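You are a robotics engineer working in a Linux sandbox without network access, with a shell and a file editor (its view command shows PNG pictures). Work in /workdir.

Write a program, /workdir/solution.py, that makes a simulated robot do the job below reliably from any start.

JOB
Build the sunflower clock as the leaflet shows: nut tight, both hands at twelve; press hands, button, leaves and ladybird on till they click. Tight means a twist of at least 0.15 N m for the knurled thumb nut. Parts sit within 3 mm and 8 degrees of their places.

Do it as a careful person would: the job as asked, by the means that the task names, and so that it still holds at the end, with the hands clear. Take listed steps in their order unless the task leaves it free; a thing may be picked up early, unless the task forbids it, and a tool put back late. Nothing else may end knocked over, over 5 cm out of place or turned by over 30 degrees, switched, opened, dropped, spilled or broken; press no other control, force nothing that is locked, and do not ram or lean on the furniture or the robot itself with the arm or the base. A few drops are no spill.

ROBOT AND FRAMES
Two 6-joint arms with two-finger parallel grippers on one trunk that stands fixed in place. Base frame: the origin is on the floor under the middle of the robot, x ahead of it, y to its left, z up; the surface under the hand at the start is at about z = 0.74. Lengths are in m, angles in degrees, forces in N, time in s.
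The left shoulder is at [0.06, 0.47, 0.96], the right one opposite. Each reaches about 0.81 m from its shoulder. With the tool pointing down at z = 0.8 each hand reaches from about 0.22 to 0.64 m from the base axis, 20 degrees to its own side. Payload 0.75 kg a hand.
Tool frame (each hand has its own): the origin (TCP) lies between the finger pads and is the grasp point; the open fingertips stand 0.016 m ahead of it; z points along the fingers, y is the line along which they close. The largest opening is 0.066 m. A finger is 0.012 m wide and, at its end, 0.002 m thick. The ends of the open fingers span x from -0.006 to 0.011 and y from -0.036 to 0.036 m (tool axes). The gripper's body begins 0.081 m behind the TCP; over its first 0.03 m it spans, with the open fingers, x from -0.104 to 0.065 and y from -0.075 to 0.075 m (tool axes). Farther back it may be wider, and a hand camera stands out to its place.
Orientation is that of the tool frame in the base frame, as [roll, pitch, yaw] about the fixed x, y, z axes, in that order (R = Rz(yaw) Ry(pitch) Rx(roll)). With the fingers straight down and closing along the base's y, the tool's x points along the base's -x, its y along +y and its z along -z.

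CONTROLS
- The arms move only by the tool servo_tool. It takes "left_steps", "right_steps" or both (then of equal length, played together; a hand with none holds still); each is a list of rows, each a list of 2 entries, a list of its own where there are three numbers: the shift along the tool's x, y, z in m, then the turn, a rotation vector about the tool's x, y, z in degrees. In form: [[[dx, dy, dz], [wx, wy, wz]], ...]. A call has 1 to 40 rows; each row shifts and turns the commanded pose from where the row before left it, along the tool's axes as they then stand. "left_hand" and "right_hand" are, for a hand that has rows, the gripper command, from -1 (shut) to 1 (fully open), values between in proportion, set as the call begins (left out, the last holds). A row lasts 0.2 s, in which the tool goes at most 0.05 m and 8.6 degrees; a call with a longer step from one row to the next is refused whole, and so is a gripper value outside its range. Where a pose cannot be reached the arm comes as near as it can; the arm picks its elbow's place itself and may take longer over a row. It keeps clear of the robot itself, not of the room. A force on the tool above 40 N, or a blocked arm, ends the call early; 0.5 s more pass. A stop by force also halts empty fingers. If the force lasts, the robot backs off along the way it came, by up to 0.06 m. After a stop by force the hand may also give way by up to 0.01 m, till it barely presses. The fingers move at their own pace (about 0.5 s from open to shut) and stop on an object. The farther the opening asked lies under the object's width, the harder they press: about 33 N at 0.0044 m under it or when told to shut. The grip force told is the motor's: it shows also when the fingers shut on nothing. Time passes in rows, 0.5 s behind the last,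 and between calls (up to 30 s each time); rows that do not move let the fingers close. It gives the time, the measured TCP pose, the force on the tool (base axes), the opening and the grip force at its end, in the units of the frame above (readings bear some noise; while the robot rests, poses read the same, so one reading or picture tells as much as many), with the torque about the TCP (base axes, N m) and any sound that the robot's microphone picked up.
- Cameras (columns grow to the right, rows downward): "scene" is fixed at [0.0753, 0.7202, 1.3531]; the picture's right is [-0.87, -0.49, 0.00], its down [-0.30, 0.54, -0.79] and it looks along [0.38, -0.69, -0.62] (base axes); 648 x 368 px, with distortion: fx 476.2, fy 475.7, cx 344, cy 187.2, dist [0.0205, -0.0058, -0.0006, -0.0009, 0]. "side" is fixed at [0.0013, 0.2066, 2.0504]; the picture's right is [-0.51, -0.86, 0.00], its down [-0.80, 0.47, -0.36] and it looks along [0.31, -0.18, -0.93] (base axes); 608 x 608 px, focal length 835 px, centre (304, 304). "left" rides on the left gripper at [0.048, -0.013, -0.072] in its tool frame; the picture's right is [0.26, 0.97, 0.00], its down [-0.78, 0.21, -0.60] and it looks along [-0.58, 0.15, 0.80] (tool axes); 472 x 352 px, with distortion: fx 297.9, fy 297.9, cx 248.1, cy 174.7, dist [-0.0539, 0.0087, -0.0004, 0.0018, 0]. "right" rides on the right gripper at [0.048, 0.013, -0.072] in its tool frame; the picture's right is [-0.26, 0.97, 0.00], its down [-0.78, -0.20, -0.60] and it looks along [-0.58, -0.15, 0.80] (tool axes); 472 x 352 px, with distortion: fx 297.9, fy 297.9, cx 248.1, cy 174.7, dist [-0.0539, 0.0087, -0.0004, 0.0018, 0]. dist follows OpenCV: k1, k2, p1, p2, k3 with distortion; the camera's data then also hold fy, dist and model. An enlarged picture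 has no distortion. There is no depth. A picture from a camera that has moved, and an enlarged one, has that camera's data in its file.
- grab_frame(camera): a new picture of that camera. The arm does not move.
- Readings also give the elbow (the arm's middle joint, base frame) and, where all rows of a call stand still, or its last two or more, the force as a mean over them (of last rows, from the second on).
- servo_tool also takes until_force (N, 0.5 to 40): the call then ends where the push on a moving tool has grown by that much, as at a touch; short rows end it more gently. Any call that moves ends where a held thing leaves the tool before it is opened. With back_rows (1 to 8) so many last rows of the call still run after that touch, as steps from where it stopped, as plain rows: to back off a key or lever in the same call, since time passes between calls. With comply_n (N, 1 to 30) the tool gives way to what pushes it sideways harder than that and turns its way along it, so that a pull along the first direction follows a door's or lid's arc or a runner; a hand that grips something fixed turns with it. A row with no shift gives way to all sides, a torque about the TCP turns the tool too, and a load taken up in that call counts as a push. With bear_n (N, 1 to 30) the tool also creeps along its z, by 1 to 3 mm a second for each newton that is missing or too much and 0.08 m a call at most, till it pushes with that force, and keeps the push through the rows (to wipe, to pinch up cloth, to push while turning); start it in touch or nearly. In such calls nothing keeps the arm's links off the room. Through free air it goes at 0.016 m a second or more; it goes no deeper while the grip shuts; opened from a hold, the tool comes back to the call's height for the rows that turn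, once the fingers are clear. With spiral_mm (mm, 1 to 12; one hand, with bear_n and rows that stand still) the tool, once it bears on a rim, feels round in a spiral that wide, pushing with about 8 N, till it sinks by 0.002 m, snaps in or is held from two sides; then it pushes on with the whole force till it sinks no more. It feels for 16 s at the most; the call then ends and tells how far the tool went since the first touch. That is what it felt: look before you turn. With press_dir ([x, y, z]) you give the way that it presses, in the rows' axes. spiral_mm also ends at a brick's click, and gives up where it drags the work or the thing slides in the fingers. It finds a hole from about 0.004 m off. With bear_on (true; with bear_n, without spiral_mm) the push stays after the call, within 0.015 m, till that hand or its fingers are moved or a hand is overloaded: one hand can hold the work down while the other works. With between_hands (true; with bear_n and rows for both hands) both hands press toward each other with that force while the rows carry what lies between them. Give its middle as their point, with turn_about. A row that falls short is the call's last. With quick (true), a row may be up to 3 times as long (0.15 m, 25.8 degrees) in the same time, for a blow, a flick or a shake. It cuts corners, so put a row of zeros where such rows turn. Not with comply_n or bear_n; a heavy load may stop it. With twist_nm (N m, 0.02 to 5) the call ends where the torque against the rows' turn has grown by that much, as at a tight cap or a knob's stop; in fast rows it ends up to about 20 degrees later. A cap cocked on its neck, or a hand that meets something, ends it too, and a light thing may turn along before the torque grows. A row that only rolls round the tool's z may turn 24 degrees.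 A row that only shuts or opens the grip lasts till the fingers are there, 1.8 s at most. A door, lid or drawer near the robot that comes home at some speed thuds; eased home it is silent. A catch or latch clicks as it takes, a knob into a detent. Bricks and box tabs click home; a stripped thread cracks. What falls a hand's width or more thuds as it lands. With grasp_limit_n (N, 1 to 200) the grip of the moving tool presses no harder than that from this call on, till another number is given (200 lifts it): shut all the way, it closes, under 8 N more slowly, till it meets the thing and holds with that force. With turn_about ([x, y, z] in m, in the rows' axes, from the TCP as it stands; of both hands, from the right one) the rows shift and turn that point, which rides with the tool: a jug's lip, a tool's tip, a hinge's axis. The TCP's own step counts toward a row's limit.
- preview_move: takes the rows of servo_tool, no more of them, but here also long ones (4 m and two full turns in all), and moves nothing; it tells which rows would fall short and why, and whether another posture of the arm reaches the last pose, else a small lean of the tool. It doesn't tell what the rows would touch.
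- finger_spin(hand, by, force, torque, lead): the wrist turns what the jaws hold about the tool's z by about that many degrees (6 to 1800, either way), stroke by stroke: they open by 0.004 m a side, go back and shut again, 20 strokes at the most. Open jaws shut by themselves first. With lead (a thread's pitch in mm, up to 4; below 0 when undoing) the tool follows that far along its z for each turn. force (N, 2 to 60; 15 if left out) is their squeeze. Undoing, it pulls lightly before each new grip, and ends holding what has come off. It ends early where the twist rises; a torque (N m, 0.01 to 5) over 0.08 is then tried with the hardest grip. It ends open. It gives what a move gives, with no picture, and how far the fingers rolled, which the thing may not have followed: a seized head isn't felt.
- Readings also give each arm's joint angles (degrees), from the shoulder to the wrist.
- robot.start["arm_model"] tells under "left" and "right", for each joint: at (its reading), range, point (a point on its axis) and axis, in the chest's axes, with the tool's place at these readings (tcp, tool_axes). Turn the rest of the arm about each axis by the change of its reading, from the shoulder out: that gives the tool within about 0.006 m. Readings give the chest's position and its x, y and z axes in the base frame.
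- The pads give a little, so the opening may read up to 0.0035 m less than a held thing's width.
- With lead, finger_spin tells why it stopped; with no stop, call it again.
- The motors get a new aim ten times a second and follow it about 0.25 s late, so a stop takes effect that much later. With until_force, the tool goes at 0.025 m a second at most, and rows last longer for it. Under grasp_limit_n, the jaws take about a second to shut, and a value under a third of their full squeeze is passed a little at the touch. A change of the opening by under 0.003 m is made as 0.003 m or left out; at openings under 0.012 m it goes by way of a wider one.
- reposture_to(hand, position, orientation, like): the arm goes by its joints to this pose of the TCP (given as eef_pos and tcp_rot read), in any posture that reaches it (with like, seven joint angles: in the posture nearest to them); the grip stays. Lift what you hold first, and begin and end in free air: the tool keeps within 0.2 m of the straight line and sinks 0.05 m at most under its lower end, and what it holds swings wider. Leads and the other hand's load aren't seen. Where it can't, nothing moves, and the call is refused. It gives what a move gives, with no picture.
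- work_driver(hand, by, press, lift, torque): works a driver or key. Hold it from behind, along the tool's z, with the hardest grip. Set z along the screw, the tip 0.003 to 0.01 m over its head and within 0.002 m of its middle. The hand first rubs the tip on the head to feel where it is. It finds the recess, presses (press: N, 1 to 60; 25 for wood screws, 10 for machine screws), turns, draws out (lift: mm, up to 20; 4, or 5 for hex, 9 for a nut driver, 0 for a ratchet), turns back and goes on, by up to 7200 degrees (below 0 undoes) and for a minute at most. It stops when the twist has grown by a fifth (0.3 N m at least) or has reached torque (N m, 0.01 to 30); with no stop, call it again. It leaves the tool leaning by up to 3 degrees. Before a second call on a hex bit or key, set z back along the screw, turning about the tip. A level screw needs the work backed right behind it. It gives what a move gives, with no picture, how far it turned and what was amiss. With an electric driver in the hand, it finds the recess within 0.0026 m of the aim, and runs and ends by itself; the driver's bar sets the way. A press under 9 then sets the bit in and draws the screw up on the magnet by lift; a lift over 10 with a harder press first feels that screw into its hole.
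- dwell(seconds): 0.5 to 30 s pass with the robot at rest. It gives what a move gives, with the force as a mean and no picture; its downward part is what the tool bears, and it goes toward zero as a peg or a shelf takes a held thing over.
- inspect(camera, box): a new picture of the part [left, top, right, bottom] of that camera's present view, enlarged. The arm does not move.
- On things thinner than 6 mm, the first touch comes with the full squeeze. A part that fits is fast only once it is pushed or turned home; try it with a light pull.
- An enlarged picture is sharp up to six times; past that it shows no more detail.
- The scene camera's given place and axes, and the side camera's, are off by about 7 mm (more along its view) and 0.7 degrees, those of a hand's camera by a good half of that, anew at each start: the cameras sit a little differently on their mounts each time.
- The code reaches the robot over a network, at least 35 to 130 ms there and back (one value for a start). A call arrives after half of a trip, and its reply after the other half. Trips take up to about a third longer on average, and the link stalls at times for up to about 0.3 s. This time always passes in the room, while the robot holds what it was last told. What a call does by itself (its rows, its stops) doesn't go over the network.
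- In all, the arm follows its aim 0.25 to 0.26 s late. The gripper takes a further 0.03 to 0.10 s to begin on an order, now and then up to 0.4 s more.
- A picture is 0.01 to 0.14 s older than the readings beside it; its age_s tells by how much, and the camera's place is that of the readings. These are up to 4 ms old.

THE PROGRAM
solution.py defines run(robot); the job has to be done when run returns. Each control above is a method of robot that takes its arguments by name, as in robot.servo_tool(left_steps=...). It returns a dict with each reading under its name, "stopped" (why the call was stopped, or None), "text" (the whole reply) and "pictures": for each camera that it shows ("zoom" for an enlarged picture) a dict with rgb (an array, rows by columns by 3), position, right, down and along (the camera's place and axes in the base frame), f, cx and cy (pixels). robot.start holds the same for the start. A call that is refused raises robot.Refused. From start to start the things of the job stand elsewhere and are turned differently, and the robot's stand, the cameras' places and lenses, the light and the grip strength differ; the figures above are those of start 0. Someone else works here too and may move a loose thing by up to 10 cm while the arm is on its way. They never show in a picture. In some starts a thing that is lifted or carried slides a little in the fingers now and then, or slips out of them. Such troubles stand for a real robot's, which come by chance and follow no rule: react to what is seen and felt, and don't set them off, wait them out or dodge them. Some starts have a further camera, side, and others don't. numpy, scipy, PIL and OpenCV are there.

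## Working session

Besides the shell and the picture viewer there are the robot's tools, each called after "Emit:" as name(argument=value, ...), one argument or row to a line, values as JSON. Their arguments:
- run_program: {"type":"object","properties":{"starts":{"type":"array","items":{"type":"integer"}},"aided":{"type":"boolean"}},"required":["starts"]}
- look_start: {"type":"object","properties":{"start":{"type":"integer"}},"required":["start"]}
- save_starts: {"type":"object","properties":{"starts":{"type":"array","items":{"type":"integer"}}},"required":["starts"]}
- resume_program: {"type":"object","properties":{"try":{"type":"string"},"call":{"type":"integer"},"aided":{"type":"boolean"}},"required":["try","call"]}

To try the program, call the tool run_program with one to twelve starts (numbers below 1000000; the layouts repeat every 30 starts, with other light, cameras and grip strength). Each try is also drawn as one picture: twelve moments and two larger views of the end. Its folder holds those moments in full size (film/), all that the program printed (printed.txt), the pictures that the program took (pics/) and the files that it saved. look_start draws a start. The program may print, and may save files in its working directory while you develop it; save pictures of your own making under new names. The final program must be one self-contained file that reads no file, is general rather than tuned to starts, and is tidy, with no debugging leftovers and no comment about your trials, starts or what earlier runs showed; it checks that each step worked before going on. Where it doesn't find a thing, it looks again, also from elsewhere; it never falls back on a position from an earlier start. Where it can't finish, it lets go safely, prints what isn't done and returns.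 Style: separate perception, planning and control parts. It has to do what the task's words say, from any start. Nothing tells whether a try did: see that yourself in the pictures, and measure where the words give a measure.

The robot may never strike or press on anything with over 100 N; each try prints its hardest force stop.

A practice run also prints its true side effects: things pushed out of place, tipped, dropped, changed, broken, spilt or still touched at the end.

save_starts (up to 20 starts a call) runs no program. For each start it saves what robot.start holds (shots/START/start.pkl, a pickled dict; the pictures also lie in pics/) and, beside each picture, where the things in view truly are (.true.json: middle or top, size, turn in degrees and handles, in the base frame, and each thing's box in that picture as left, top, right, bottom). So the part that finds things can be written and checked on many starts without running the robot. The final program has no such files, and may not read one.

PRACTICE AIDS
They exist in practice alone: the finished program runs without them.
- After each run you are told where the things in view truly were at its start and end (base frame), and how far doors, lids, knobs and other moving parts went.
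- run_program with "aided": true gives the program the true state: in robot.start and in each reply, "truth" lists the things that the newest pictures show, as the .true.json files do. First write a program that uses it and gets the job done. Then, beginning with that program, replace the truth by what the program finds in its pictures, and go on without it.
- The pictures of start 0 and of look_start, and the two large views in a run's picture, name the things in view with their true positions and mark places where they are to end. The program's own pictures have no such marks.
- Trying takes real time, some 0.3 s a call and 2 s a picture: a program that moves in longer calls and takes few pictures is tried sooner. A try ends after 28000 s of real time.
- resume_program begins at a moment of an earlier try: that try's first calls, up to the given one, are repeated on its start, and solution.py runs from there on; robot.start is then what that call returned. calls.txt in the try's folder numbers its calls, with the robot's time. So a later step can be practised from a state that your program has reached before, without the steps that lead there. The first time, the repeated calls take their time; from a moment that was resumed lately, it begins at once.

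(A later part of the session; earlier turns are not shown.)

Emit:
run_program(
  starts=[3001,3002,3003,3004,3005,3006,3007,3008,3009,3010,3011,3012],
  aided=true,
)

```text
start 3001: the program ran to its end; ended at 208 s after 222 calls; force stops 0; side effects: none; picture: runs/046_start3001/film.png
truly, at the start (base frame, m): clock stalk middle [0.364, 0.036, 0.787], turned -89.0 degrees; large petal ring middle [0.531, 0.193, 0.745], turned 11.0 degrees; numbered petal ring middle [0.523, -0.136, 0.745], turned -86.0 degrees; seed disc middle [0.317, 0.285, 0.746], turned 89.0 degrees; knurled thumb nut middle [0.305, -0.044, 0.745], turned -68.0 degrees; short hour hand middle [0.413, -0.206, 0.745], turned -12.0 degrees; long minute hand middle [0.264, -0.144, 0.745], turned 138.0 degrees; centre button middle [0.246, 0.167, 0.747], turned 95.0 degrees; leaf pair middle [0.339, 0.171, 0.746], turned -87.0 degrees; foam ladybird middle [0.468, 0.317, 0.749], turned -104.0 degrees; spire middle [0.282, 0.435, 0.758], turned -90.0 degrees; lotus petal middle [0.458, -0.599, 0.788], turned -90.0 degrees; onion dome middle [0.332, 0.505, 0.77], turned -90.0 degrees; leaflet middle [0.741, 0.003, 0.873], turned -89.0 degrees
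truly, at the end (base frame, m): clock stalk middle [0.443, 0.015, 0.787], turned -88.0 degrees; large petal ring middle [0.531, 0.193, 0.745], turned 11.0 degrees; numbered petal ring middle [0.523, -0.136, 0.745], turned -86.0 degrees; seed disc middle [0.317, 0.285, 0.746], turned 89.0 degrees; knurled thumb nut middle [0.305, -0.044, 0.745], turned -68.0 degrees; short hour hand middle [0.413, -0.206, 0.745], turned -12.0 degrees; long minute hand middle [0.264, -0.144, 0.745], turned 138.0 degrees; centre button middle [0.246, 0.167, 0.747], turned 95.0 degrees; leaf pair middle [0.339, 0.171, 0.746], turned -87.0 degrees; foam ladybird middle [0.468, 0.317, 0.749], turned -104.0 degrees; lotus petal middle [0.458, -0.599, 0.788], turned -90.0 degrees; lotus petal middle [0.458, -0.675, 0.788], turned -90.0 degrees; leaflet middle [0.741, 0.003, 0.873], turned -89.0 degrees; lotus petal middle [0.458, -0.751, 0.788], turned -90.0 degrees; lotus petal middle [0.578, -0.633, 0.788], turned -90.0 degrees; petal rack middle [0.497, -0.675, 0.753], turned -90.0 degrees
^^^^^^^^^^^^^^^^^^^^^^^^^^
  File "solution.py", line 1976, in require
    raise Setback(complaint)
<run_path>.Setback: the stalk is not where it was

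calls 222 real 255 cpu 39

start 3002: the program ran to its end; ended at 212 s after 206 calls; force stops 0; side effects: none; picture: runs/046_start3002/film.png
truly, at the start (base frame, m): clock stalk middle [0.455, 0.1, 0.787], turned -90.0 degrees; large petal ring middle [0.588, 0.32, 0.745], turned 87.0 degrees; numbered petal ring middle [0.614, -0.142, 0.745], turned 91.0 degrees; seed disc middle [0.492, -0.006, 0.746], turned 44.0 degrees; knurled thumb nut middle [0.606, 0.039, 0.745], turned -169.0 degrees; short hour hand middle [0.48, -0.111, 0.745], turned 25.0 degrees; long minute hand middle [0.354, -0.143, 0.745], turned 99.0 degrees; centre button middle [0.384, 0.214, 0.747], turned -25.0 degrees; leaf pair middle [0.41, 0.32, 0.746], turned -94.0 degrees; foam ladybird middle [0.332, 0.227, 0.749], turned -158.0 degrees; spire middle [0.382, 0.485, 0.758], turned -90.0 degrees; onion dome middle [0.432, 0.555, 0.77], turned -90.0 degrees; pavilion roof middle [0.582, 0.545, 0.763], turned -86.0 degrees
truly, at the end (base frame, m): clock stalk middle [0.534, 0.111, 0.787], turned -90.0 degrees; large petal ring middle [0.588, 0.32, 0.745], turned 87.0 degrees; numbered petal ring middle [0.614, -0.142, 0.745], turned 91.0 degrees; seed disc middle [0.492, -0.006, 0.746], turned 44.0 degrees; knurled thumb nut middle [0.606, 0.039, 0.745], turned -169.0 degrees; short hour hand middle [0.48, -0.111, 0.745], turned 25.0 degrees; long minute hand middle [0.354, -0.143, 0.745], turned 99.0 degrees; centre button middle [0.384, 0.214, 0.747], turned -25.0 degrees; leaf pair middle [0.41, 0.32, 0.746], turned -94.0 degrees; foam ladybird middle [0.332, 0.227, 0.749], turned -158.0 degrees; leaflet middle [0.84, 0.115, 0.873], turned -95.0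 degrees; lotus petal middle [0.558, -0.549, 0.788], turned -90.0 degrees; lotus petal middle [0.558, -0.625, 0.788], turned -90.0 degrees; lotus petal middle [0.558, -0.701, 0.788], turned -90.0 degrees; spire middle [0.382, 0.485, 0.758], turned -90.0 degrees; petal rack middle [0.597, -0.625, 0.753], turned -90.0 degrees
^^^^^^^^^^^^^^^^^^^^^^^^^^
  File "solution.py", line 1976, in require
    raise Setback(complaint)
<run_path>.Setback: the stalk is not where it was

calls 206 real 250 cpu 35

start 3003: the program ran to its end; ended at 429 s after 415 calls; force stops 0; side effects: none; picture: runs/046_start3003/film.png
truly, at the start (base frame, m): clock stalk middle [0.373, 0.063, 0.787], turned -95.0 degrees; large petal ring middle [0.411, 0.26, 0.745], turned 81.0 degrees; numbered petal ring middle [0.491, -0.115, 0.745], turned 167.0 degrees; seed disc middle [0.554, 0.093, 0.746], turned 77.0 degrees; knurled thumb nut middle [0.347, -0.049, 0.745], turned -138.0 degrees; short hour hand middle [0.303, -0.127, 0.745], turned -10.0 degrees; long minute hand middle [0.291, -0.206, 0.745], turned 133.0 degrees; centre button middle [0.285, -0.028, 0.747], turned 41.0 degrees; leaf pair middle [0.238, 0.227, 0.746], turned -108.0 degrees; foam ladybird middle [0.302, 0.392, 0.749], turned 83.0 degrees; spire middle [0.282, 0.435, 0.758], turned -90.0 degrees; leaflet middle [0.754, 0.036, 0.873], turned -93.0 degrees; onion dome middle [0.332, 0.505, 0.77], turned -90.0 degrees
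truly, at the end (base frame, m): clock stalk middle [0.375, 0.06, 0.787], turned -94.0 degrees; large petal ring middle [0.411, 0.26, 0.745], turned 81.0 degrees; numbered petal ring middle [0.523, -0.191, 0.745], turned 168.0 degrees; seed disc middle [0.554, 0.093, 0.746], turned 77.0 degrees; knurled thumb nut middle [0.347, -0.049, 0.745], turned -138.0 degrees; short hour hand middle [0.303, -0.127, 0.745], turned -10.0 degrees; long minute hand middle [0.291, -0.206, 0.745], turned 133.0 degrees; centre button middle [0.285, -0.028, 0.747], turned 41.0 degrees; leaf pair middle [0.238, 0.227, 0.746], turned -108.0 degrees; foam ladybird middle [0.302, 0.392, 0.749], turned 83.0 degrees; lotus petal middle [0.458, -0.599, 0.788], turned -90.0 degrees; lotus petal middle [0.458, -0.675, 0.788], turned -90.0 degrees; leaflet middle [0.754, 0.036, 0.873], turned -93.0 degrees; lotus petal middle [0.458, -0.751, 0.788], turned -90.0 degrees; petal rack middle [0.497, -0.675, 0.753], turned -90.0 degrees; lotus petal middle [0.578, -0.633, 0.788], turned -90.0 degrees
calls 415 real 461 cpu 45

start 3004: the program ran to its end; ended at 349 s after 355 calls; force stops 0; side effects: none; picture: runs/046_start3004/film.png
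truly, at the start (base frame, m): clock stalk middle [0.476, -0.086, 0.787], turned -115.0 degrees; large petal ring middle [0.524, 0.114, 0.745], turned 83.0 degrees; numbered petal ring middle [0.524, -0.319, 0.745], turned -108.0 degrees; seed disc middle [0.291, -0.005, 0.746], turned -40.0 degrees; knurled thumb nut middle [0.266, -0.188, 0.745], turned -170.0 degrees; short hour hand middle [0.341, -0.23, 0.745], turned 46.0 degrees; long minute hand middle [0.34, -0.326, 0.745], turned -93.0 degrees; centre button middle [0.256, 0.089, 0.747], turned 25.0 degrees; leaf pair middle [0.262, 0.241, 0.746], turned -81.0 degrees; foam ladybird middle [0.389, 0.192, 0.749], turned -133.0 degrees; spire middle [0.282, 0.335, 0.758], turned -90.0 degrees; lotus petal middle [0.458, -0.699, 0.788], turned -90.0 degrees; onion dome middle [0.332, 0.405, 0.77], turned -90.0 degrees; pavilion roof middle [0.482, 0.395, 0.763], turned -86.0 degrees; lotus petal middle [0.578, -0.733, 0.788], turned -90.0 degrees; leaflet middle [0.738, -0.078, 0.873], turned -91.0 degrees
truly, at the end (base frame, m): clock stalk middle [0.481, -0.082, 0.787], turned -116.0 degrees; large petal ring middle [0.524, 0.114, 0.745], turned 83.0 degrees; numbered petal ring middle [0.524, -0.319, 0.745], turned -108.0 degrees; seed disc middle [0.291, -0.005, 0.746], turned -40.0 degrees; knurled thumb nut middle [0.266, -0.188, 0.745], turned -170.0 degrees; short hour hand middle [0.341, -0.23, 0.745], turned 46.0 degrees; long minute hand middle [0.34, -0.326, 0.745], turned -93.0 degrees; centre button middle [0.256, 0.089, 0.747], turned 25.0 degrees; leaf pair middle [0.262, 0.241, 0.746], turned -81.0 degrees; foam ladybird middle [0.389, 0.192, 0.749], turned -133.0 degrees; leaflet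 middle [0.738, -0.078, 0.873], turned -91.0 degrees; onion dome middle [0.332, 0.405, 0.77], turned -90.0 degrees; spire middle [0.282, 0.335, 0.758], turned -90.0 degrees; pavilion roof middle [0.482, 0.395, 0.763], turned -86.0 degrees
calls 355 real 388 cpu 39

start 3005: the program ran to its end; ended at 396 s after 397 calls; force stops 0; side effects: none; picture: runs/046_start3005/film.png
truly, at the start (base frame, m): clock stalk middle [0.349, 0.015, 0.787], turned -89.0 degrees; large petal ring middle [0.476, 0.231, 0.745], turned -103.0 degrees; numbered petal ring middle [0.511, -0.22, 0.745], turned 65.0 degrees; seed disc middle [0.518, -0.037, 0.746], turned -109.0 degrees; knurled thumb nut middle [0.251, -0.077, 0.745], turned 17.0 degrees; short hour hand middle [0.273, -0.151, 0.745], turned -28.0 degrees; long minute hand middle [0.334, -0.251, 0.745], turned -166.0 degrees; centre button middle [0.341, -0.107, 0.747], turned 56.0 degrees; leaf pair middle [0.278, 0.272, 0.746], turned 56.0 degrees; foam ladybird middle [0.325, 0.128, 0.749], turned 11.0 degrees; spire middle [0.282, 0.385, 0.758], turned -90.0 degrees; onion dome middle [0.332, 0.455, 0.77], turned -90.0 degrees
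truly, at the end (base frame, m): clock stalk middle [0.351, 0.016, 0.787], turned -89.0 degrees; large petal ring middle [0.476, 0.231, 0.745], turned -103.0 degrees; numbered petal ring middle [0.511, -0.22, 0.745], turned 65.0 degrees; seed disc middle [0.518, -0.037, 0.746], turned -109.0 degrees; knurled thumb nut middle [0.251, -0.077, 0.745], turned 17.0 degrees; short hour hand middle [0.273, -0.151, 0.745], turned -28.0 degrees; long minute hand middle [0.334, -0.251, 0.745], turned -166.0 degrees; centre button middle [0.341, -0.107, 0.747], turned 56.0 degrees; leaf pair middle [0.278, 0.272, 0.746], turned 56.0 degrees; foam ladybird middle [0.325, 0.128, 0.749], turned 11.0 degrees; lotus petal middle [0.458, -0.649, 0.788], turned -90.0 degrees; lotus petal middle [0.458, -0.725, 0.788], turned -90.0 degrees; spire middle [0.282, 0.385, 0.758], turned -90.0 degrees; leaflet middle [0.752, 0.054, 0.873], turned -96.0 degrees; lotus petal middle [0.578, -0.683, 0.788], turned -90.0 degrees; petal rack middle [0.497, -0.725, 0.753], turned -90.0 degrees
calls 397 real 419 cpu 42

start 3006: the program ran to its end; ended at 380 s after 366 calls; force stops 0; side effects: none; picture: runs/046_start3006/film.png
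truly, at the start (base frame, m): clock stalk middle [0.453, -0.003, 0.787], turned -92.0 degrees; large petal ring middle [0.566, 0.187, 0.745], turned -105.0 degrees; numbered petal ring middle [0.598, -0.228, 0.745], turned -21.0 degrees; seed disc middle [0.361, 0.128, 0.746], turned -91.0 degrees; knurled thumb nut middle [0.515, -0.085, 0.745], turned 20.0 degrees; short hour hand middle [0.332, -0.127, 0.745], turned -151.0 degrees; long minute hand middle [0.342, -0.286, 0.745], turned -66.0 degrees; centre button middle [0.605, -0.101, 0.747], turned -120.0 degrees; leaf pair middle [0.368, 0.281, 0.746], turned -138.0 degrees; foam ladybird middle [0.287, 0.022, 0.749], turned 53.0 degrees; spire middle [0.332, 0.385, 0.758], turned -90.0 degrees
truly, at the end (base frame, m): clock stalk middle [0.454, -0.003, 0.787], turned -91.0 degrees; large petal ring middle [0.566, 0.187, 0.745], turned -105.0 degrees; numbered petal ring middle [0.598, -0.228, 0.745], turned -21.0 degrees; seed disc middle [0.361, 0.128, 0.746], turned -91.0 degrees; knurled thumb nut middle [0.515, -0.085, 0.745], turned 20.0 degrees; short hour hand middle [0.332, -0.127, 0.745], turned -151.0 degrees; long minute hand middle [0.406, -0.218, 0.745], turned -70.0 degrees; centre button middle [0.605, -0.101, 0.747], turned -120.0 degrees; leaf pair middle [0.368, 0.281, 0.746], turned -138.0 degrees; foam ladybird middle [0.287, 0.022, 0.749], turned 53.0 degrees; lotus petal middle [0.508, -0.649, 0.788], turned -90.0 degrees; leaflet middle [0.812, -0.024, 0.873], turned -89.0 degrees; lotus petal middle [0.508, -0.725, 0.788], turned -90.0 degrees; spire middle [0.332, 0.385, 0.758], turned -90.0 degrees; lotus petal middle [0.508, -0.801, 0.788], turned -90.0 degrees; petal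 rack middle [0.547, -0.725, 0.753], turned -90.0 degrees
calls 366 real 405 cpu 42

start 3007: the program ran to its end; ended at 336 s after 355 calls; force stops 0; side effects: none; picture: runs/046_start3007/film.png
truly, at the start (base frame, m): clock stalk middle [0.348, 0.106, 0.787], turned -170.0 degrees; large petal ring middle [0.561, 0.266, 0.745], turned -20.0 degrees; numbered petal ring middle [0.602, -0.113, 0.745], turned -90.0 degrees; seed disc middle [0.618, 0.087, 0.746], turned -34.0 degrees; knurled thumb nut middle [0.477, -0.05, 0.745], turned -68.0 degrees; short hour hand middle [0.344, -0.04, 0.745], turned -55.0 degrees; long minute hand middle [0.458, -0.204, 0.745], turned 39.0 degrees; centre button middle [0.405, -0.108, 0.747], turned -128.0 degrees; leaf pair middle [0.348, 0.343, 0.746], turned -4.0 degrees; foam ladybird middle [0.464, 0.059, 0.749], turned -110.0 degrees; spire middle [0.332, 0.435, 0.758], turned -90.0 degrees; onion dome middle [0.382, 0.505, 0.77], turned -90.0 degrees
truly, at the end (base frame, m): clock stalk middle [0.351, 0.105, 0.787], turned -170.0 degrees; large petal ring middle [0.561, 0.266, 0.745], turned -20.0 degrees; numbered petal ring middle [0.602, -0.113, 0.745], turned -90.0 degrees; seed disc middle [0.618, 0.087, 0.746], turned -34.0 degrees; knurled thumb nut middle [0.477, -0.05, 0.745], turned -68.0 degrees; short hour hand middle [0.344, -0.04, 0.745], turned -55.0 degrees; long minute hand middle [0.458, -0.204, 0.745], turned 39.0 degrees; centre button middle [0.405, -0.108, 0.747], turned -128.0 degrees; leaf pair middle [0.348, 0.343, 0.746], turned -4.0 degrees; foam ladybird middle [0.464, 0.059, 0.749], turned -110.0 degrees; lotus petal middle [0.508, -0.599, 0.788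], turned -90.0 degrees; spire middle [0.332, 0.435, 0.758], turned -90.0 degrees; lotus petal middle [0.508, -0.675, 0.788], turned -90.0 degrees; lotus petal middle [0.508, -0.751, 0.788], turned -90.0 degrees; onion dome middle [0.382, 0.505, 0.77], turned -90.0 degrees; petal rack middle [0.547, -0.675, 0.753], turned -90.0 degrees
calls 355 real 373 cpu 37

start 3008: the program ran to its end; ended at 375 s after 366 calls; force stops 0; side effects: none; picture: runs/046_start3008/film.png
truly, at the start (base frame, m): clock stalk middle [0.333, 0.072, 0.787], turned 96.0 degrees; large petal ring middle [0.53, 0.242, 0.745], turned -72.0 degrees; numbered petal ring middle [0.531, -0.153, 0.745], turned -174.0 degrees; seed disc middle [0.517, 0.086, 0.746], turned 32.0 degrees; knurled thumb nut middle [0.303, -0.045, 0.745], turned 1.0 degrees; short hour hand middle [0.352, -0.06, 0.745], turned -163.0 degrees; long minute hand middle [0.373, -0.17, 0.745], turned 132.0 degrees; centre button middle [0.614, 0.006, 0.747], turned 47.0 degrees; leaf pair middle [0.298, 0.291, 0.746], turned -29.0 degrees; foam ladybird middle [0.509, -0.027, 0.749], turned -62.0 degrees; spire middle [0.282, 0.435, 0.758], turned -90.0 degrees; onion dome middle [0.332, 0.505, 0.77], turned -90.0 degrees
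truly, at the end (base frame, m): clock stalk middle [0.333, 0.068, 0.787], turned 96.0 degrees; large petal ring middle [0.53, 0.242, 0.745], turned -72.0 degrees; numbered petal ring middle [0.531, -0.153, 0.745], turned -174.0 degrees; seed disc middle [0.517, 0.086, 0.746], turned 32.0 degrees; knurled thumb nut middle [0.312, -0.135, 0.745], turned -3.0 degrees; short hour hand middle [0.352, -0.06, 0.745], turned -163.0 degrees; long minute hand middle [0.373, -0.17, 0.745], turned 132.0 degrees; centre button middle [0.614, 0.006, 0.747], turned 47.0 degrees; leaf pair middle [0.298, 0.291, 0.746], turned -29.0 degrees; foam ladybird middle [0.509, -0.027, 0.749], turned -62.0 degrees; lotus petal middle [0.458, -0.599, 0.788], turned -90.0 degrees; lotus petal middle [0.458, -0.675, 0.788], turned -90.0 degrees; spire middle [0.282, 0.435, 0.758], turned -90.0 degrees; petal rack middle [0.497, -0.675, 0.753], turned -90.0 degrees; lotus petal middle [0.578, -0.633, 0.788], turned -90.0 degrees; leaflet middle [0.772, -0.027, 0.873], turned -92.0 degrees
calls 366 real 399 cpu 43

start 3009: the program ran to its end; ended at 412 s after 411 calls; force stops 0; side effects: none; picture: runs/046_start3009/film.png
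truly, at the start (base frame, m): clock stalk middle [0.359, 0.074, 0.787], turned -101.0 degrees; large petal ring middle [0.457, 0.265, 0.745], turned 57.0 degrees; numbered petal ring middle [0.409, -0.279, 0.745], turned -165.0 degrees; seed disc middle [0.436, -0.122, 0.746], turned -81.0 degrees; knurled thumb nut middle [0.427, -0.055, 0.745], turned -77.0 degrees; short hour hand middle [0.257, -0.043, 0.745], turned 167.0 degrees; long minute hand middle [0.254, -0.148, 0.745], turned -171.0 degrees; centre button middle [0.313, -0.042, 0.747], turned -95.0 degrees; leaf pair middle [0.262, 0.272, 0.746], turned 88.0 degrees; foam ladybird middle [0.527, 0.02, 0.749], turned -23.0 degrees; spire middle [0.282, 0.435, 0.758], turned -90.0 degrees
truly, at the end (base frame, m): clock stalk middle [0.361, 0.072, 0.787], turned -100.0 degrees; large petal ring middle [0.457, 0.265, 0.745], turned 57.0 degrees; numbered petal ring middle [0.409, -0.279, 0.745], turned -165.0 degrees; seed disc middle [0.436, -0.122, 0.746], turned -81.0 degrees; knurled thumb nut middle [0.427, -0.055, 0.745], turned -77.0 degrees; short hour hand middle [0.257, -0.043, 0.745], turned 167.0 degrees; long minute hand middle [0.254, -0.148, 0.745], turned -171.0 degrees; centre button middle [0.313, -0.042, 0.747], turned -95.0 degrees; leaf pair middle [0.262, 0.272, 0.746], turned 88.0 degrees; foam ladybird middle [0.527, 0.02, 0.749], turned -23.0 degrees; lotus petal middle [0.458, -0.599, 0.788], turned -90.0 degrees; lotus petal middle [0.458, -0.675, 0.788], turned -90.0 degrees; spire middle [0.282, 0.435, 0.758], turned -90.0 degrees; lotus petal middle [0.578, -0.633, 0.788], turned -90.0 degrees; petal rack middle [0.497, -0.675, 0.753], turned -90.0 degrees; leaflet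 middle [0.754, 0.094, 0.873], turned -84.0 degrees
calls 411 real 431 cpu 38

start 3010: the program ran to its end; ended at 396 s after 413 calls; force stops 0; side effects: none; picture: runs/046_start3010/film.png
truly, at the start (base frame, m): clock stalk middle [0.439, 0.056, 0.787], turned -88.0 degrees; large petal ring middle [0.472, 0.261, 0.745], turned -175.0 degrees; numbered petal ring middle [0.53, -0.223, 0.745], turned 172.0 degrees; seed disc middle [0.264, 0.074, 0.746], turned 39.0 degrees; knurled thumb nut middle [0.449, -0.063, 0.745], turned -90.0 degrees; short hour hand middle [0.237, -0.11, 0.745], turned 114.0 degrees; long minute hand middle [0.39, -0.125, 0.745], turned 6.0 degrees; centre button middle [0.341, -0.07, 0.747], turned 38.0 degrees; leaf pair middle [0.309, 0.241, 0.746], turned 112.0 degrees; foam ladybird middle [0.58, 0.123, 0.749], turned 144.0 degrees; spire middle [0.282, 0.435, 0.758], turned -90.0 degrees; leaflet middle [0.742, -0.04, 0.873], turned -89.0 degrees; onion dome middle [0.332, 0.505, 0.77], turned -90.0 degrees
truly, at the end (base frame, m): clock stalk middle [0.438, 0.056, 0.787], turned -87.0 degrees; large petal ring middle [0.472, 0.261, 0.745], turned -175.0 degrees; numbered petal ring middle [0.53, -0.223, 0.745], turned 172.0 degrees; seed disc middle [0.264, 0.074, 0.746], turned 39.0 degrees; knurled thumb nut middle [0.449, -0.063, 0.745], turned -90.0 degrees; short hour hand middle [0.237, -0.11, 0.745], turned 114.0 degrees; long minute hand middle [0.39, -0.125, 0.745], turned 6.0 degrees; centre button middle [0.341, -0.07, 0.747], turned 38.0 degrees; leaf pair middle [0.309, 0.241, 0.746], turned 112.0 degrees; foam ladybird middle [0.58, 0.123, 0.749], turned 144.0 degrees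; leaflet middle [0.742, -0.04, 0.873], turned -89.0 degrees; lotus petal middle [0.458, -0.599, 0.788], turned -90.0 degrees; lotus petal middle [0.458, -0.675, 0.788], turned -90.0 degrees; lotus petal middle [0.458, -0.751, 0.788], turned -90.0 degrees; lotus petal middle [0.578, -0.633, 0.788], turned -90.0 degrees; petal rack middle [0.497, -0.675, 0.753], turned -90.0 degrees
calls 413 real 431 cpu 41

start 3011: the program ran to its end; ended at 388 s after 391 calls; force stops 0; side effects: none; picture: runs/046_start3011/film.png
truly, at the start (base frame, m): clock stalk middle [0.355, 0.05, 0.787], turned -90.0 degrees; large petal ring middle [0.525, 0.277, 0.745], turned -53.0 degrees; numbered petal ring middle [0.539, -0.103, 0.745], turned 74.0 degrees; seed disc middle [0.27, 0.334, 0.746], turned -100.0 degrees; knurled thumb nut middle [0.412, -0.061, 0.745], turned -111.0 degrees; short hour hand middle [0.392, -0.181, 0.745], turned 170.0 degrees; long minute hand middle [0.266, -0.178, 0.745], turned 47.0 degrees; centre button middle [0.32, -0.069, 0.747], turned -176.0 degrees; leaf pair middle [0.323, 0.197, 0.746], turned 13.0 degrees; foam ladybird middle [0.258, 0.123, 0.749], turned -85.0 degrees; spire middle [0.282, 0.435, 0.758], turned -90.0 degrees
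truly, at the end (base frame, m): clock stalk middle [0.353, 0.049, 0.787], turned -90.0 degrees; large petal ring middle [0.525, 0.277, 0.745], turned -53.0 degrees; numbered petal ring middle [0.539, -0.103, 0.745], turned 74.0 degrees; seed disc middle [0.27, 0.334, 0.746], turned -100.0 degrees; knurled thumb nut middle [0.412, -0.061, 0.745], turned -111.0 degrees; short hour hand middle [0.392, -0.181, 0.745], turned 170.0 degrees; long minute hand middle [0.266, -0.178, 0.745], turned 47.0 degrees; centre button middle [0.32, -0.069, 0.747], turned -176.0 degrees; leaf pair middle [0.323, 0.197, 0.746], turned 13.0 degrees; foam ladybird middle [0.258, 0.123, 0.749], turned -85.0 degrees; lotus petal middle [0.458, -0.599, 0.788], turned -90.0 degrees; lotus petal middle [0.458, -0.675, 0.788], turned -90.0 degrees; petal rack middle [0.497, -0.675, 0.753], turned -90.0 degrees; lotus petal middle [0.578, -0.633, 0.788], turned -90.0 degrees; spire middle [0.282, 0.435, 0.758], turned -90.0 degrees; leaflet middle [0.772, 0.105, 0.873], turned -87.0 degrees
calls 391 real 419 cpu 44

start 3012: the program ran to its end; ended at 300 s after 280 calls; force stops 0; side effects: none; picture: runs/046_start3012/film.png
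truly, at the start (base frame, m): clock stalk middle [0.379, 0.222, 0.787], turned -72.0 degrees; large petal ring middle [0.544, 0.407, 0.745], turned 80.0 degrees; numbered petal ring middle [0.529, 0.025, 0.745], turned -149.0 degrees; seed disc middle [0.547, 0.22, 0.746], turned 180.0 degrees; knurled thumb nut middle [0.297, 0.038, 0.745], turned -46.0 degrees; short hour hand middle [0.311, -0.1, 0.745], turned -61.0 degrees; long minute hand middle [0.252, -0.105, 0.745], turned 179.0 degrees; centre button middle [0.231, 0.179, 0.747], turned -16.0 degrees; leaf pair middle [0.265, 0.39, 0.746], turned -112.0 degrees; foam ladybird middle [0.357, 0.395, 0.749], turned 53.0 degrees; spire middle [0.282, 0.535, 0.758], turned -90.0 degrees; onion dome middle [0.332, 0.605, 0.77], turned -90.0 degrees; pavilion roof middle [0.482, 0.595, 0.763], turned -86.0 degrees; leaflet middle [0.773, 0.177, 0.873], turned -92.0 degrees; flower urn middle [0.287, 0.685, 0.776], turned -90.0 degrees
truly, at the end (base frame, m): clock stalk middle [0.381, 0.22, 0.787], turned -72.0 degrees; large petal ring middle [0.544, 0.407, 0.745], turned 80.0 degrees; numbered petal ring middle [0.529, 0.025, 0.745], turned -149.0 degrees; seed disc middle [0.547, 0.22, 0.746], turned 180.0 degrees; knurled thumb nut middle [0.297, 0.038, 0.745], turned -46.0 degrees; short hour hand middle [0.311, -0.1, 0.745], turned -61.0 degrees; long minute hand middle [0.252, -0.105, 0.745], turned 179.0 degrees; centre button middle [0.231, 0.179, 0.747], turned -16.0 degrees; leaf pair middle [0.265, 0.39, 0.746], turned -112.0 degrees; foam ladybird middle [0.357, 0.395, 0.749], turned 53.0 degrees; lotus petal middle [0.458, -0.499, 0.788], turned -90.0 degrees; lotus petal middle [0.458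, -0.575, 0.788], turned -90.0 degrees; lotus petal middle [0.458, -0.651, 0.788], turned -90.0 degrees; spire middle [0.282, 0.535, 0.758], turned -90.0 degrees; petal rack middle [0.497, -0.575, 0.753], turned -90.0 degrees; lotus petal middle [0.578, -0.533, 0.788], turned -90.0 degrees
calls 280 real 315 cpu 33
```

```bash
cd /workdir; for d in runs/046_*; do echo "== $d"; grep -E 'PLACE|RESULT|examined|no lookout' $d/log.txt | cut -c1-150; done
```

```text
== runs/046_start3001
== runs/046_start3002
== runs/046_start3003
[247] PLACE right cost 1.5
[251] RESULT large_petal_ring 72 False
[253] RESULT numbered_petal_ring 86 False
[257]    examined thumb nut start [1. 6. 3.] end [-0. -3. -0.] 0.73
[257] RESULT thumb_nut 0 True
[259] RESULT hour_hand 55 False
[263]    examined button start [ 64. -24.   2.] end [ 68. -23.   2.] 0.48
[265]    examined button start [-2.  7.  2.] end [-0. -3.  3.] 0.62
[265] RESULT button 0 True
[269]    examined leaf pair start [-87. -49.  38.] end [-77. -44.  42.] 0.29
[269] RESULT leaf_pair 35 False
[275] PLACE right cost 3.0
[279] RESULT large_petal_ring 106 False
[281] RESULT numbered_petal_ring 4 False
[285]    examined thumb nut start [-0.  9.  3.] end [-0. -4. -0.] 0.64
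[285] RESULT thumb_nut 0 True
[287] RESULT hour_hand 27 False
[289] RESULT minute_hand 75 False
[293]    examined button start [ 55. -20.   2.] end [ 56. -25.   2.] 0.38
[293] RESULT button 45 False
[299] PLACE right cost 1.5
[303] RESULT large_petal_ring 100 False
[305] RESULT numbered_petal_ring 68 False
[309]    examined thumb nut start [1. 8. 3.] end [-1. -3. -0.] 0.72
[309] RESULT thumb_nut 0 True
[311] RESULT hour_hand 21 False
[313] RESULT minute_hand 96 False
[317]    examined button start [ 55. -14.   2.] end [ 56. -23.   2.] 0.42
[317] RESULT button 0 False
[319] RESULT leaf_pair 59 False
[325] PLACE right cost 1.2
[329] RESULT large_petal_ring 46 False
[331] RESULT thumb_nut 95 False
[333] RESULT button 74 False
[335] RESULT leaf_pair 0 False
[341] PLACE right cost 1.6
[345] RESULT numbered_petal_ring 43 False
[349]    examined thumb nut start [ 1. 11.  3.] end [-0. -5. -0.] 0.74
[349] RESULT thumb_nut 0 True
[353]    examined hour hand start [-1.  6. -0.] end [ 1. -3.  0.] 0.91
[353] RESULT hour_hand 0 True
[355] RESULT minute_hand 60 False
[359]    examined button start [ 68. -21.   2.] end [ 67. -27.   2.] 0.45
[359] RESULT button 12 False
[361] RESULT leaf_pair 97 False
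[367] PLACE right cost 0.6
[373]    examined large petal ring start [ 13.  13. -76.] end [  4.  17. -75.] 0.17
[373] RESULT large_petal_ring 0 False
[375] RESULT numbered_petal_ring 112 False
[377] RESULT seed_disc 54 False
[379] RESULT thumb_nut 112 False
[381] RESULT leaf_pair 116 False
[387] PLACE right cost 1.3
[391] RESULT large_petal_ring 72 False
[393] RESULT numbered_petal_ring 0 False
[397]    examined thumb nut start [-2.  9.  3.] end [-0. -3.  0.] 0.70
[397] RESULT thumb_nut 0 True
[399] RESULT hour_hand 64 False
[401] RESULT minute_hand 113 False
[405]    examined button start [62. -8.  2.] end [ 57. -24.   2.] 0.55
[405] RESULT button 64 False
== runs/046_start3004
[255] PLACE left cost 1.6
[259] RESULT large_petal_ring 105 False
[261] RESULT seed_disc 0 False
[263] RESULT button 18 False
[267]    examined leaf pair start [-298.   48.  -19.] end [-294.   48.  -17.] 0.02
[267] RESULT leaf_pair 19 False
[269] RESULT ladybird 83 False
[275] PLACE left cost 2.4
[281]    examined seed disc start [ -4. -13.   1.] end [1. 1. 2.] 0.71
[281] RESULT seed_disc 0 True
[283] RESULT thumb_nut 50 False
[285] RESULT hour_hand 78 False
[287] RESULT button 19 False
[289] RESULT leaf_pair 106 False
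[295] PLACE left cost 4.6
[299] RESULT seed_disc 0 False
[301] RESULT thumb_nut 104 False
[305]    examined button start [ 2. 13. -0.] end [0. 1. 3.] 0.90
[305] RESULT button 0 True
[307] RESULT leaf_pair 45 False
[309] RESULT ladybird 108 False
[315] PLACE left cost 1.7
[319] RESULT large_petal_ring 96 False
[321] RESULT seed_disc 0 False
[323] RESULT button 24 False
[325] RESULT leaf_pair 0 False
[327] RESULT ladybird 78 False
[333] PLACE left cost 1.0
[337] RESULT large_petal_ring 0 False
[339] RESULT seed_disc 66 False
[341] RESULT leaf_pair 86 False
[345]    examined ladybird start [-6.  5. -3.] end [ 1.  1. -3.] 0.88
[345] RESULT ladybird 0 True
== runs/046_start3005
[257] PLACE right cost 1.1
[261] RESULT large_petal_ring 105 False
[263] RESULT thumb_nut 49 False
[265] RESULT hour_hand 90 False
[267] RESULT button 53 False
[269] RESULT leaf_pair 60 False
[271] RESULT ladybird 0 False
[277] PLACE right cost 2.5
[281] RESULT large_petal_ring 66 False
[283] RESULT leaf_pair 8 False
[287]    examined ladybird start [  3. -23.   1.] end [ 0. -4. -1.] 0.89
[287] RESULT ladybird 0 True
[293] PLACE right cost 2.2
[297] RESULT numbered_petal_ring 87 False
[299] RESULT thumb_nut 26 False
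[303]    examined hour hand start [-5.  6. -1.] end [ 1. -3. -0.] 0.89
[303] RESULT hour_hand 0 True
[305] RESULT minute_hand 51 False
[309]    examined button start [ 3. -9.  2.] end [ 1. -5.  7.] 0.31
[309] RESULT button 0 False
[311] RESULT ladybird 78 False
[317] PLACE right cost 1.0
[321] RESULT large_petal_ring 85 False
[323] RESULT thumb_nut 118 False
[325] RESULT leaf_pair 0 False
[329]    examined ladybird start [  2. -25.   1.] end [ 1. -4. -3.] 0.54
[329] RESULT ladybird 0 True
[335] PLACE right cost 2.2
[339] RESULT numbered_petal_ring 96 False
[341] RESULT thumb_nut 18 False
[345]    examined hour hand start [-4.  5. -1.] end [ 1. -3. -0.] 0.89
[345] RESULT hour_hand 0 True
[347] RESULT minute_hand 51 False
[351]    examined button start [  2. -18.   2.] end [ 1. -5. -3.] 0.39
[351] RESULT button 2 False
[353] RESULT ladybird 80 False
[359] PLACE right cost 0.6
[365]    examined large petal ring start [ 12. -14. 128.] end [ 2. -0. -0.] 0.86
[365] RESULT large_petal_ring 0 True
[367] RESULT seed_disc 28 False
[369] RESULT ladybird 67 False
[375] PLACE right cost 0.3
[379] RESULT large_petal_ring 33 False
[381] RESULT numbered_petal_ring 81 False
[383] RESULT seed_disc 0 False
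[385] RESULT button 76 False
[387] RESULT ladybird 59 False
== runs/046_start3006
[244] PLACE right cost 1.1
[248] RESULT seed_disc 0 False
[252]    examined hour hand start [ -29. -125. -180.] end [ -30. -137. -175.] 0.06
[252] RESULT hour_hand 61 False
[254] RESULT leaf_pair 69 False
[258]    examined ladybird start [  1. -19.  -1.] end [-2.  1. -1.] 0.95
[258] RESULT ladybird 8 False
[264] PLACE right cost 1.3
[268] RESULT large_petal_ring 106 False
[270] RESULT seed_disc 0 False
[272] RESULT thumb_nut 88 False
[274] RESULT hour_hand 91 False
[276] RESULT leaf_pair 68 False
[278] RESULT ladybird 57 False
[284] PLACE right cost 1.4
[288] RESULT seed_disc 31 False
[292]    examined hour hand start [3. 5. 0.] end [ 2. -0.  0.] 0.93
[292] RESULT hour_hand 0 True
[296]    examined ladybird start [  33. -138.   -1.] end [  37. -150.   -1.] 0.20
[296] RESULT ladybird 0 False
[302] PLACE right cost 1.9
[306] RESULT seed_disc 40 False
[308] RESULT thumb_nut 86 False
[312]    examined hour hand start [-2. -9.  0.] end [ 4.  0. -0.] 0.93
[312] RESULT hour_hand 0 True
[316]    examined ladybird start [  31. -140.   -1.] end [  34. -136.   -1.] 0.13
[316] RESULT ladybird 28 False
[322] PLACE right cost 0.6
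[326] RESULT large_petal_ring 36 False
[330]    examined seed disc start [-0. 22.  1.] end [-2.  3.  1.] 0.80
[330] RESULT seed_disc 0 True
[332] RESULT leaf_pair 0 False
[334] RESULT ladybird 101 False
[340] PLACE right cost 0.3
[344] RESULT large_petal_ring 82 False
[346] RESULT numbered_petal_ring 87 False
[348] RESULT seed_disc 38 False
[352]    examined thumb nut start [ 5.  9. -5.] end [-5.  0. -1.] 0.72
[352] RESULT thumb_nut 0 True
[354] RESULT hour_hand 83 False
[356] RESULT button 96 False
== runs/046_start3007
[227] PLACE right cost 0.8
[231] RESULT thumb_nut 75 False
[235]    examined hour hand start [ -3.  32. 165.] end [  6.  31. 161.] 0.18
[235] RESULT hour_hand 0 False
[237] RESULT button 64 False
[241]    examined ladybird start [-112. -101.    0.] end [-104.  -92.    0.] 0.07
[241] RESULT ladybird 70 False
[247] PLACE right cost 3.2
[251] RESULT numbered_petal_ring 117 False
[253] RESULT thumb_nut 48 False
[257]    examined hour hand start [ -5.  34. 165.] end [  3.  25. 169.] 0.17
[257] RESULT hour_hand 0 False
[259] RESULT minute_hand 76 False
[263]    examined button start [  3.   8. -10.] end [-3. -1. -6.] 0.86
[263] RESULT button 0 True
[267]    examined ladybird start [-110.  -99.    0.] end [-112.  -90.    0.] 0.15
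[267] RESULT ladybird 92 False
[273] PLACE right cost 3.5
[277] RESULT numbered_petal_ring 115 False
[279] RESULT thumb_nut 55 False
[283]    examined hour hand start [10. -8.  5.] end [ 1. -3.  0.] 0.70
[283] RESULT hour_hand 0 True
[285] RESULT minute_hand 60 False
[289]    examined button start [  3.   8. -10.] end [-3. -1. -7.] 0.74
[289] RESULT button 0 True
[293]    examined ladybird start [-133. -129.    0.] end [-131. -122.    0.] 0.15
[293] RESULT ladybird 99 False
[299] PLACE right cost 0.8
[303] RESULT large_petal_ring 69 False
[305] RESULT numbered_petal_ring 94 False
[307] RESULT seed_disc 100 False
[309] RESULT thumb_nut 28 False
[313]    examined hour hand start [ -5. 158.  45.] end [-10. 168.  46.] 0.19
[313] RESULT hour_hand 56 False
[315] RESULT button 96 False
[319]    examined ladybird start [-2. -5.  0.] end [-1. -1.  0.] 0.69
[319] RESULT ladybird 0 True
[325] PLACE right cost 1.0
[329] RESULT numbered_petal_ring 66 False
[333]    examined thumb nut start [ 9.  9. -7.] end [ -1.  -0. -15.] 0.70
[333] RESULT thumb_nut 0 True
[337]    examined hour hand start [ -2. 152.  85.] end [  3. 138.  81.] 0.10
[337] RESULT hour_hand 24 False
[339] RESULT minute_hand 99 False
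[343]    examined button start [ 89.  56. -10.] end [ 72.  48. -10.] 0.52
[343] RESULT button 31 True
[345] RESULT ladybird 20 False
== runs/046_start3008
[234] PLACE right cost 0.5
[240]    examined thumb nut start [ 1.  9. -1.] end [-2. -0.  0.] 0.77
[240] RESULT thumb_nut 0 True
[244]    examined hour hand start [-6. -6.  3.] end [2. 1. 0.] 0.97
[244] RESULT hour_hand 0 True
[246] RESULT minute_hand 109 False
[248] RESULT leaf_pair 111 False
[254] PLACE right cost 2.7
[258] RESULT numbered_petal_ring 72 False
[262]    examined thumb nut start [ 1. 12. -1.] end [-1. -0.  0.] 0.64
[262] RESULT thumb_nut 0 True
[266]    examined hour hand start [-8. -8. -7.] end [1. 1. 0.] 0.60
[266] RESULT hour_hand 0 True
[268] RESULT minute_hand 31 False
[272]    examined ladybird start [-157.  -55.    0.] end [-164.  -62.    0.] 0.15
[272] RESULT ladybird 105 False
[278] PLACE right cost 0.7
[282] RESULT large_petal_ring 113 False
[284] RESULT numbered_petal_ring 78 False
[286] RESULT seed_disc 92 False
[288] RESULT thumb_nut 26 False
[292]    examined hour hand start [-5. -8.  3.] end [1. 1. 0.] 0.94
[292] RESULT hour_hand 0 True
[294] RESULT minute_hand 77 False
[298]    examined ladybird start [-162.  -22.    0.] end [-168.  -36.    0.] 0.16
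[298] RESULT ladybird 64 False
[304] PLACE right cost 4.8
[308] RESULT numbered_petal_ring 45 False
[310] RESULT thumb_nut 28 False
[314]    examined hour hand start [3. 1. 3.] end [ 0.  1. -0.] 0.70
[314] RESULT hour_hand 0 True
[318]    examined minute hand start [-1. -5. -2.] end [-1.  1.  0.] 0.97
[318] RESULT minute_hand 0 True
[322]    examined ladybird start [-159.  -54.    0.] end [-163.  -30.    0.] 0.18
[322] RESULT ladybird 94 False
[328] PLACE right cost 0.6
[332] RESULT large_petal_ring 60 False
[334] RESULT seed_disc 52 False
[336] RESULT hour_hand 113 False
[338] RESULT leaf_pair 0 False
[344] PLACE right cost 0.5
[348] RESULT large_petal_ring 29 False
[350] RESULT seed_disc 0 False
[352] RESULT hour_hand 98 False
[354] RESULT leaf_pair 47 False
[356] RESULT ladybird 66 False
== runs/046_start3009
[239] PLACE right cost 0.8
[243] RESULT large_petal_ring 111 False
[245] RESULT seed_disc 92 False
[247] RESULT thumb_nut 60 False
[251]    examined hour hand start [ 2. -6. 13.] end [-3.  2.  9.] 0.51
[251] RESULT hour_hand 9 False
[253] RESULT minute_hand 81 False
[257]    examined button start [  3. -17.   0.] end [ 2. -5. -2.] 0.57
[257] RESULT button 0 True
[259] RESULT leaf_pair 49 False
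[265] PLACE right cost 0.8
[269] RESULT seed_disc 74 False
[271] RESULT thumb_nut 49 False
[275]    examined hour hand start [-4.  9.  3.] end [-3.  3. -0.] 0.92
[275] RESULT hour_hand 6 False
[277] RESULT minute_hand 64 False
[281]    examined button start [  3. -12.   0.] end [ 2. -4.  0.] 0.36
[281] RESULT button 0 False
[283] RESULT leaf_pair 72 False
[289] PLACE right cost 1.4
[293] RESULT seed_disc 75 False
[295] RESULT thumb_nut 62 False
[299]    examined hour hand start [-5. 11.  3.] end [-3.  3. -0.] 0.80
[299] RESULT hour_hand 0 True
[301] RESULT minute_hand 35 False
[303] RESULT button 0 False
[305] RESULT leaf_pair 91 False
[311] PLACE right cost 0.7
[315] RESULT large_petal_ring 87 False
[317] RESULT thumb_nut 100 False
[319] RESULT hour_hand 49 False
[321] RESULT button 49 False
[323] RESULT leaf_pair 0 False
[329] PLACE right cost 0.4
[333] RESULT large_petal_ring 78 False
[335] RESULT seed_disc 19 False
[339]    examined thumb nut start [9. 7. 3.] end [ 1. -3. -0.] 0.72
[339] RESULT thumb_nut 0 True
[341] RESULT hour_hand 89 False
[345]    examined button start [121. -22.   0.] end [118. -24.   0.] 0.49
[345] RESULT button 38 False
[347] RESULT leaf_pair 115 False
[349] RESULT ladybird 73 False
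[355] PLACE right cost 4.5
[359] RESULT numbered_petal_ring 80 False
[361] RESULT seed_disc 60 False
[363] RESULT thumb_nut 76 False
[367]    examined hour hand start [-6. 37. 13.] end [-21.  59.   7.] 0.10
[367] RESULT hour_hand 0 False
[371]    examined minute hand start [-2. 10.  2.] end [-2.  2. -0.] 0.93
[371] RESULT minute_hand 0 True
[375]    examined button start [  7. -17.   0.] end [ 3. -3.  0.] 0.22
[375] RESULT button 5 False
[381] PLACE right cost 1.2
[385] RESULT large_petal_ring 90 False
[387] RESULT numbered_petal_ring 104 False
[391]    examined seed disc start [14.  5.  1.] end [ 0. -3.  5.] 0.93
[391] RESULT seed_disc 0 True
[395]    examined thumb nut start [11.  7.  3.] end [ 1. -3. -0.] 0.75
[395] RESULT thumb_nut 0 True
[399]    examined button start [120. -22.   0.] end [116. -24.   0.] 0.40
[399] RESULT button 68 False
[401] RESULT ladybird 62 False
== runs/046_start3010
[241] PLACE right cost 1.5
[245] RESULT large_petal_ring 118 False
[249]    examined seed disc start [  0. -22.   2.] end [ 1. -7.  0.] 0.82
[249] RESULT seed_disc 0 True
[251] RESULT thumb_nut 75 False
[253] RESULT hour_hand 70 False
[255] RESULT minute_hand 59 False
[257] RESULT button 13 False
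[259] RESULT leaf_pair 41 False
[265] PLACE right cost 1.4
[269] RESULT large_petal_ring 112 False
[273]    examined seed disc start [ -6. -18.   2.] end [ 1. -7.  2.] 0.77
[273] RESULT seed_disc 0 True
[275] RESULT thumb_nut 98 False
[277] RESULT hour_hand 86 False
[279] RESULT minute_hand 87 False
[281] RESULT button 42 False
[283] RESULT leaf_pair 29 False
[289] PLACE right cost 1.5
[293] RESULT seed_disc 0 False
[295] RESULT thumb_nut 87 False
[297] RESULT hour_hand 39 False
[299] RESULT minute_hand 55 False
[303]    examined button start [1. 3. 5.] end [ 1. -6.  9.] 0.75
[303] RESULT button 0 False
[305] RESULT leaf_pair 72 False
[311] PLACE right cost 0.9
[315] RESULT large_petal_ring 74 False
[319]    examined seed disc start [  5. -19.   2.] end [ 0. -6.  3.] 0.95
[319] RESULT seed_disc 15 False
[321] RESULT thumb_nut 85 False
[323] RESULT minute_hand 93 False
[325] RESULT button 58 False
[327] RESULT leaf_pair 0 False
[333] PLACE right cost 3.0
[337] RESULT numbered_petal_ring 79 False
[339] RESULT seed_disc 49 False
[341] RESULT thumb_nut 0 False
[343] RESULT hour_hand 88 False
[347]    examined minute hand start [   3.   52. -177.] end [-0. -2. -0.] 0.91
[347] RESULT minute_hand 0 True
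[351]    examined button start [3. 1. 5.] end [ 0. -4.  9.] 0.72
[351] RESULT button 0 True
[353] RESULT leaf_pair 108 False
[359] PLACE right cost 6.0
[365]    examined seed disc start [-14.   4.   2.] end [ 1. -6.  1.] 0.53
[365] RESULT seed_disc 0 True
[367] RESULT thumb_nut 86 False
[371]    examined hour hand start [ 5.  0. 26.] end [-2.  1. 26.] 0.47
[371] RESULT hour_hand 0 False
[373] RESULT minute_hand 27 False
[375] RESULT button 0 False
[381] PLACE right cost 1.3
[385] RESULT large_petal_ring 88 False
[387] RESULT numbered_petal_ring 82 False
[389] RESULT seed_disc 88 False
[393]    examined thumb nut start [11.  7. -0.] end [-1. -3.  0.] 0.75
[393] RESULT thumb_nut 0 True
[397]    examined minute hand start [   4.   53. -177.] end [-2. -3. -0.] 0.94
[397] RESULT minute_hand 10 False
[401]    examined button start [115.   9.   5.] end [109.   7.   5.] 0.52
[401] RESULT button 34 True
[403] RESULT leaf_pair 84 False
== runs/046_start3011
[253] PLACE right cost 1.4
[259]    examined thumb nut start [-95. -19.   6.] end [-98. -17.   7.] 0.06
[259] RESULT thumb_nut 56 False
[261] RESULT hour_hand 119 False
[263] RESULT minute_hand 105 False
[265] RESULT button 3 False
[267] RESULT leaf_pair 21 False
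[269] RESULT ladybird 0 False
[275] PLACE right cost 1.2
[279] RESULT seed_disc 41 False
[283]    examined leaf pair start [ -4. -15.  -3.] end [-1. -1. -0.] 0.76
[283] RESULT leaf_pair 0 True
[287]    examined ladybird start [  4. -18.   0.] end [-1.  2.  0.] 0.83
[287] RESULT ladybird 0 True
[293] PLACE right cost 1.1
[297] RESULT thumb_nut 64 False
[299] RESULT hour_hand 115 False
[301] RESULT minute_hand 88 False
[305]    examined button start [ 0.  8. -0.] end [-1. -1. -2.] 0.79
[305] RESULT button 0 True
[307] RESULT leaf_pair 35 False
[309] RESULT ladybird 0 False
[315] PLACE right cost 1.0
[319] RESULT seed_disc 54 False
[321] RESULT button 110 False
[325]    examined leaf pair start [ -4. -15.  -3.] end [-1.  1. -0.] 0.72
[325] RESULT leaf_pair 0 True
[329]    examined ladybird start [  4. -20.   0.] end [-1.  1.  0.] 0.90
[329] RESULT ladybird 0 True
[335] PLACE right cost 2.7
[339] RESULT numbered_petal_ring 52 False
[343]    examined thumb nut start [ 5. 11.  6.] end [-3. -2. 15.] 0.66
[343] RESULT thumb_nut 0 True
[345] RESULT hour_hand 31 False
[347] RESULT minute_hand 84 False
[351]    examined button start [ 0. -4. -0.] end [-2. -1. -0.] 0.68
[351] RESULT button 2 True
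[353] RESULT leaf_pair 101 False
[355] RESULT ladybird 68 False
[361] PLACE right cost 1.2
[367]    examined numbered petal ring start [ 21.  17. -60.] end [ 22.  18. -60.] 0.11
[367] RESULT numbered_petal_ring 0 False
[371]    examined thumb nut start [ 6. 12.  6.] end [-2.  0. 15.] 0.75
[371] RESULT thumb_nut 0 True
[373] RESULT hour_hand 50 False
[377]    examined button start [89. 17. -0.] end [86. 11. -0.] 0.44
[377] RESULT button 52 False
[379] RESULT leaf_pair 108 False
[381] RESULT ladybird 113 False
== runs/046_start3012
[174] PLACE right cost 4.8
[178] RESULT numbered_petal_ring 87 False
[182]    examined thumb nut start [-4. -9.  2.] end [-1. -2.  1.] 0.59
[182] RESULT thumb_nut 0 True
[184] RESULT hour_hand 55 False
[186] RESULT minute_hand 57 False
[190]    examined button start [  73. -155.    3.] end [  66. -142.    3.] 0.37
[190] RESULT button 34 False
[196] PLACE right cost 1.3
[200] RESULT numbered_petal_ring 109 False
[204]    examined thumb nut start [-3.  7.  2.] end [-0. -2.  0.] 0.79
[204] RESULT thumb_nut 0 True
[206] RESULT minute_hand 117 False
[210]    examined button start [  71. -128.    3.] end [  67. -142.    3.] 0.47
[210] RESULT button 32 False
[212] RESULT leaf_pair 84 False
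[218] PLACE right cost 4.4
[222] RESULT numbered_petal_ring 100 False
[226]    examined thumb nut start [0. 6. 2.] end [-1. -5.  1.] 0.78
[226] RESULT thumb_nut 0 True
[230]    examined hour hand start [-2.  5.  1.] end [ 1. -1. -0.] 0.84
[230] RESULT hour_hand 0 True
[232] RESULT minute_hand 32 False
[238] PLACE right cost 5.3
[244]    examined thumb nut start [9. 9. 2.] end [15. 19.  0.] 0.04
[244] RESULT thumb_nut 0 False
[248]    examined hour hand start [   1.   29. -179.] end [-0. -0. -0.] 0.24
[248] RESULT hour_hand 0 False
[250] RESULT minute_hand 0 False
[252] RESULT button 99 False
[258] PLACE right cost 1.2
[264]    examined numbered petal ring start [ 12.   0. 149.] end [2. 1. 0.] 0.90
[264] RESULT numbered_petal_ring 0 True
[266] RESULT seed_disc 118 False
[268] RESULT thumb_nut 79 False
[270] RESULT hour_hand 95 False
```

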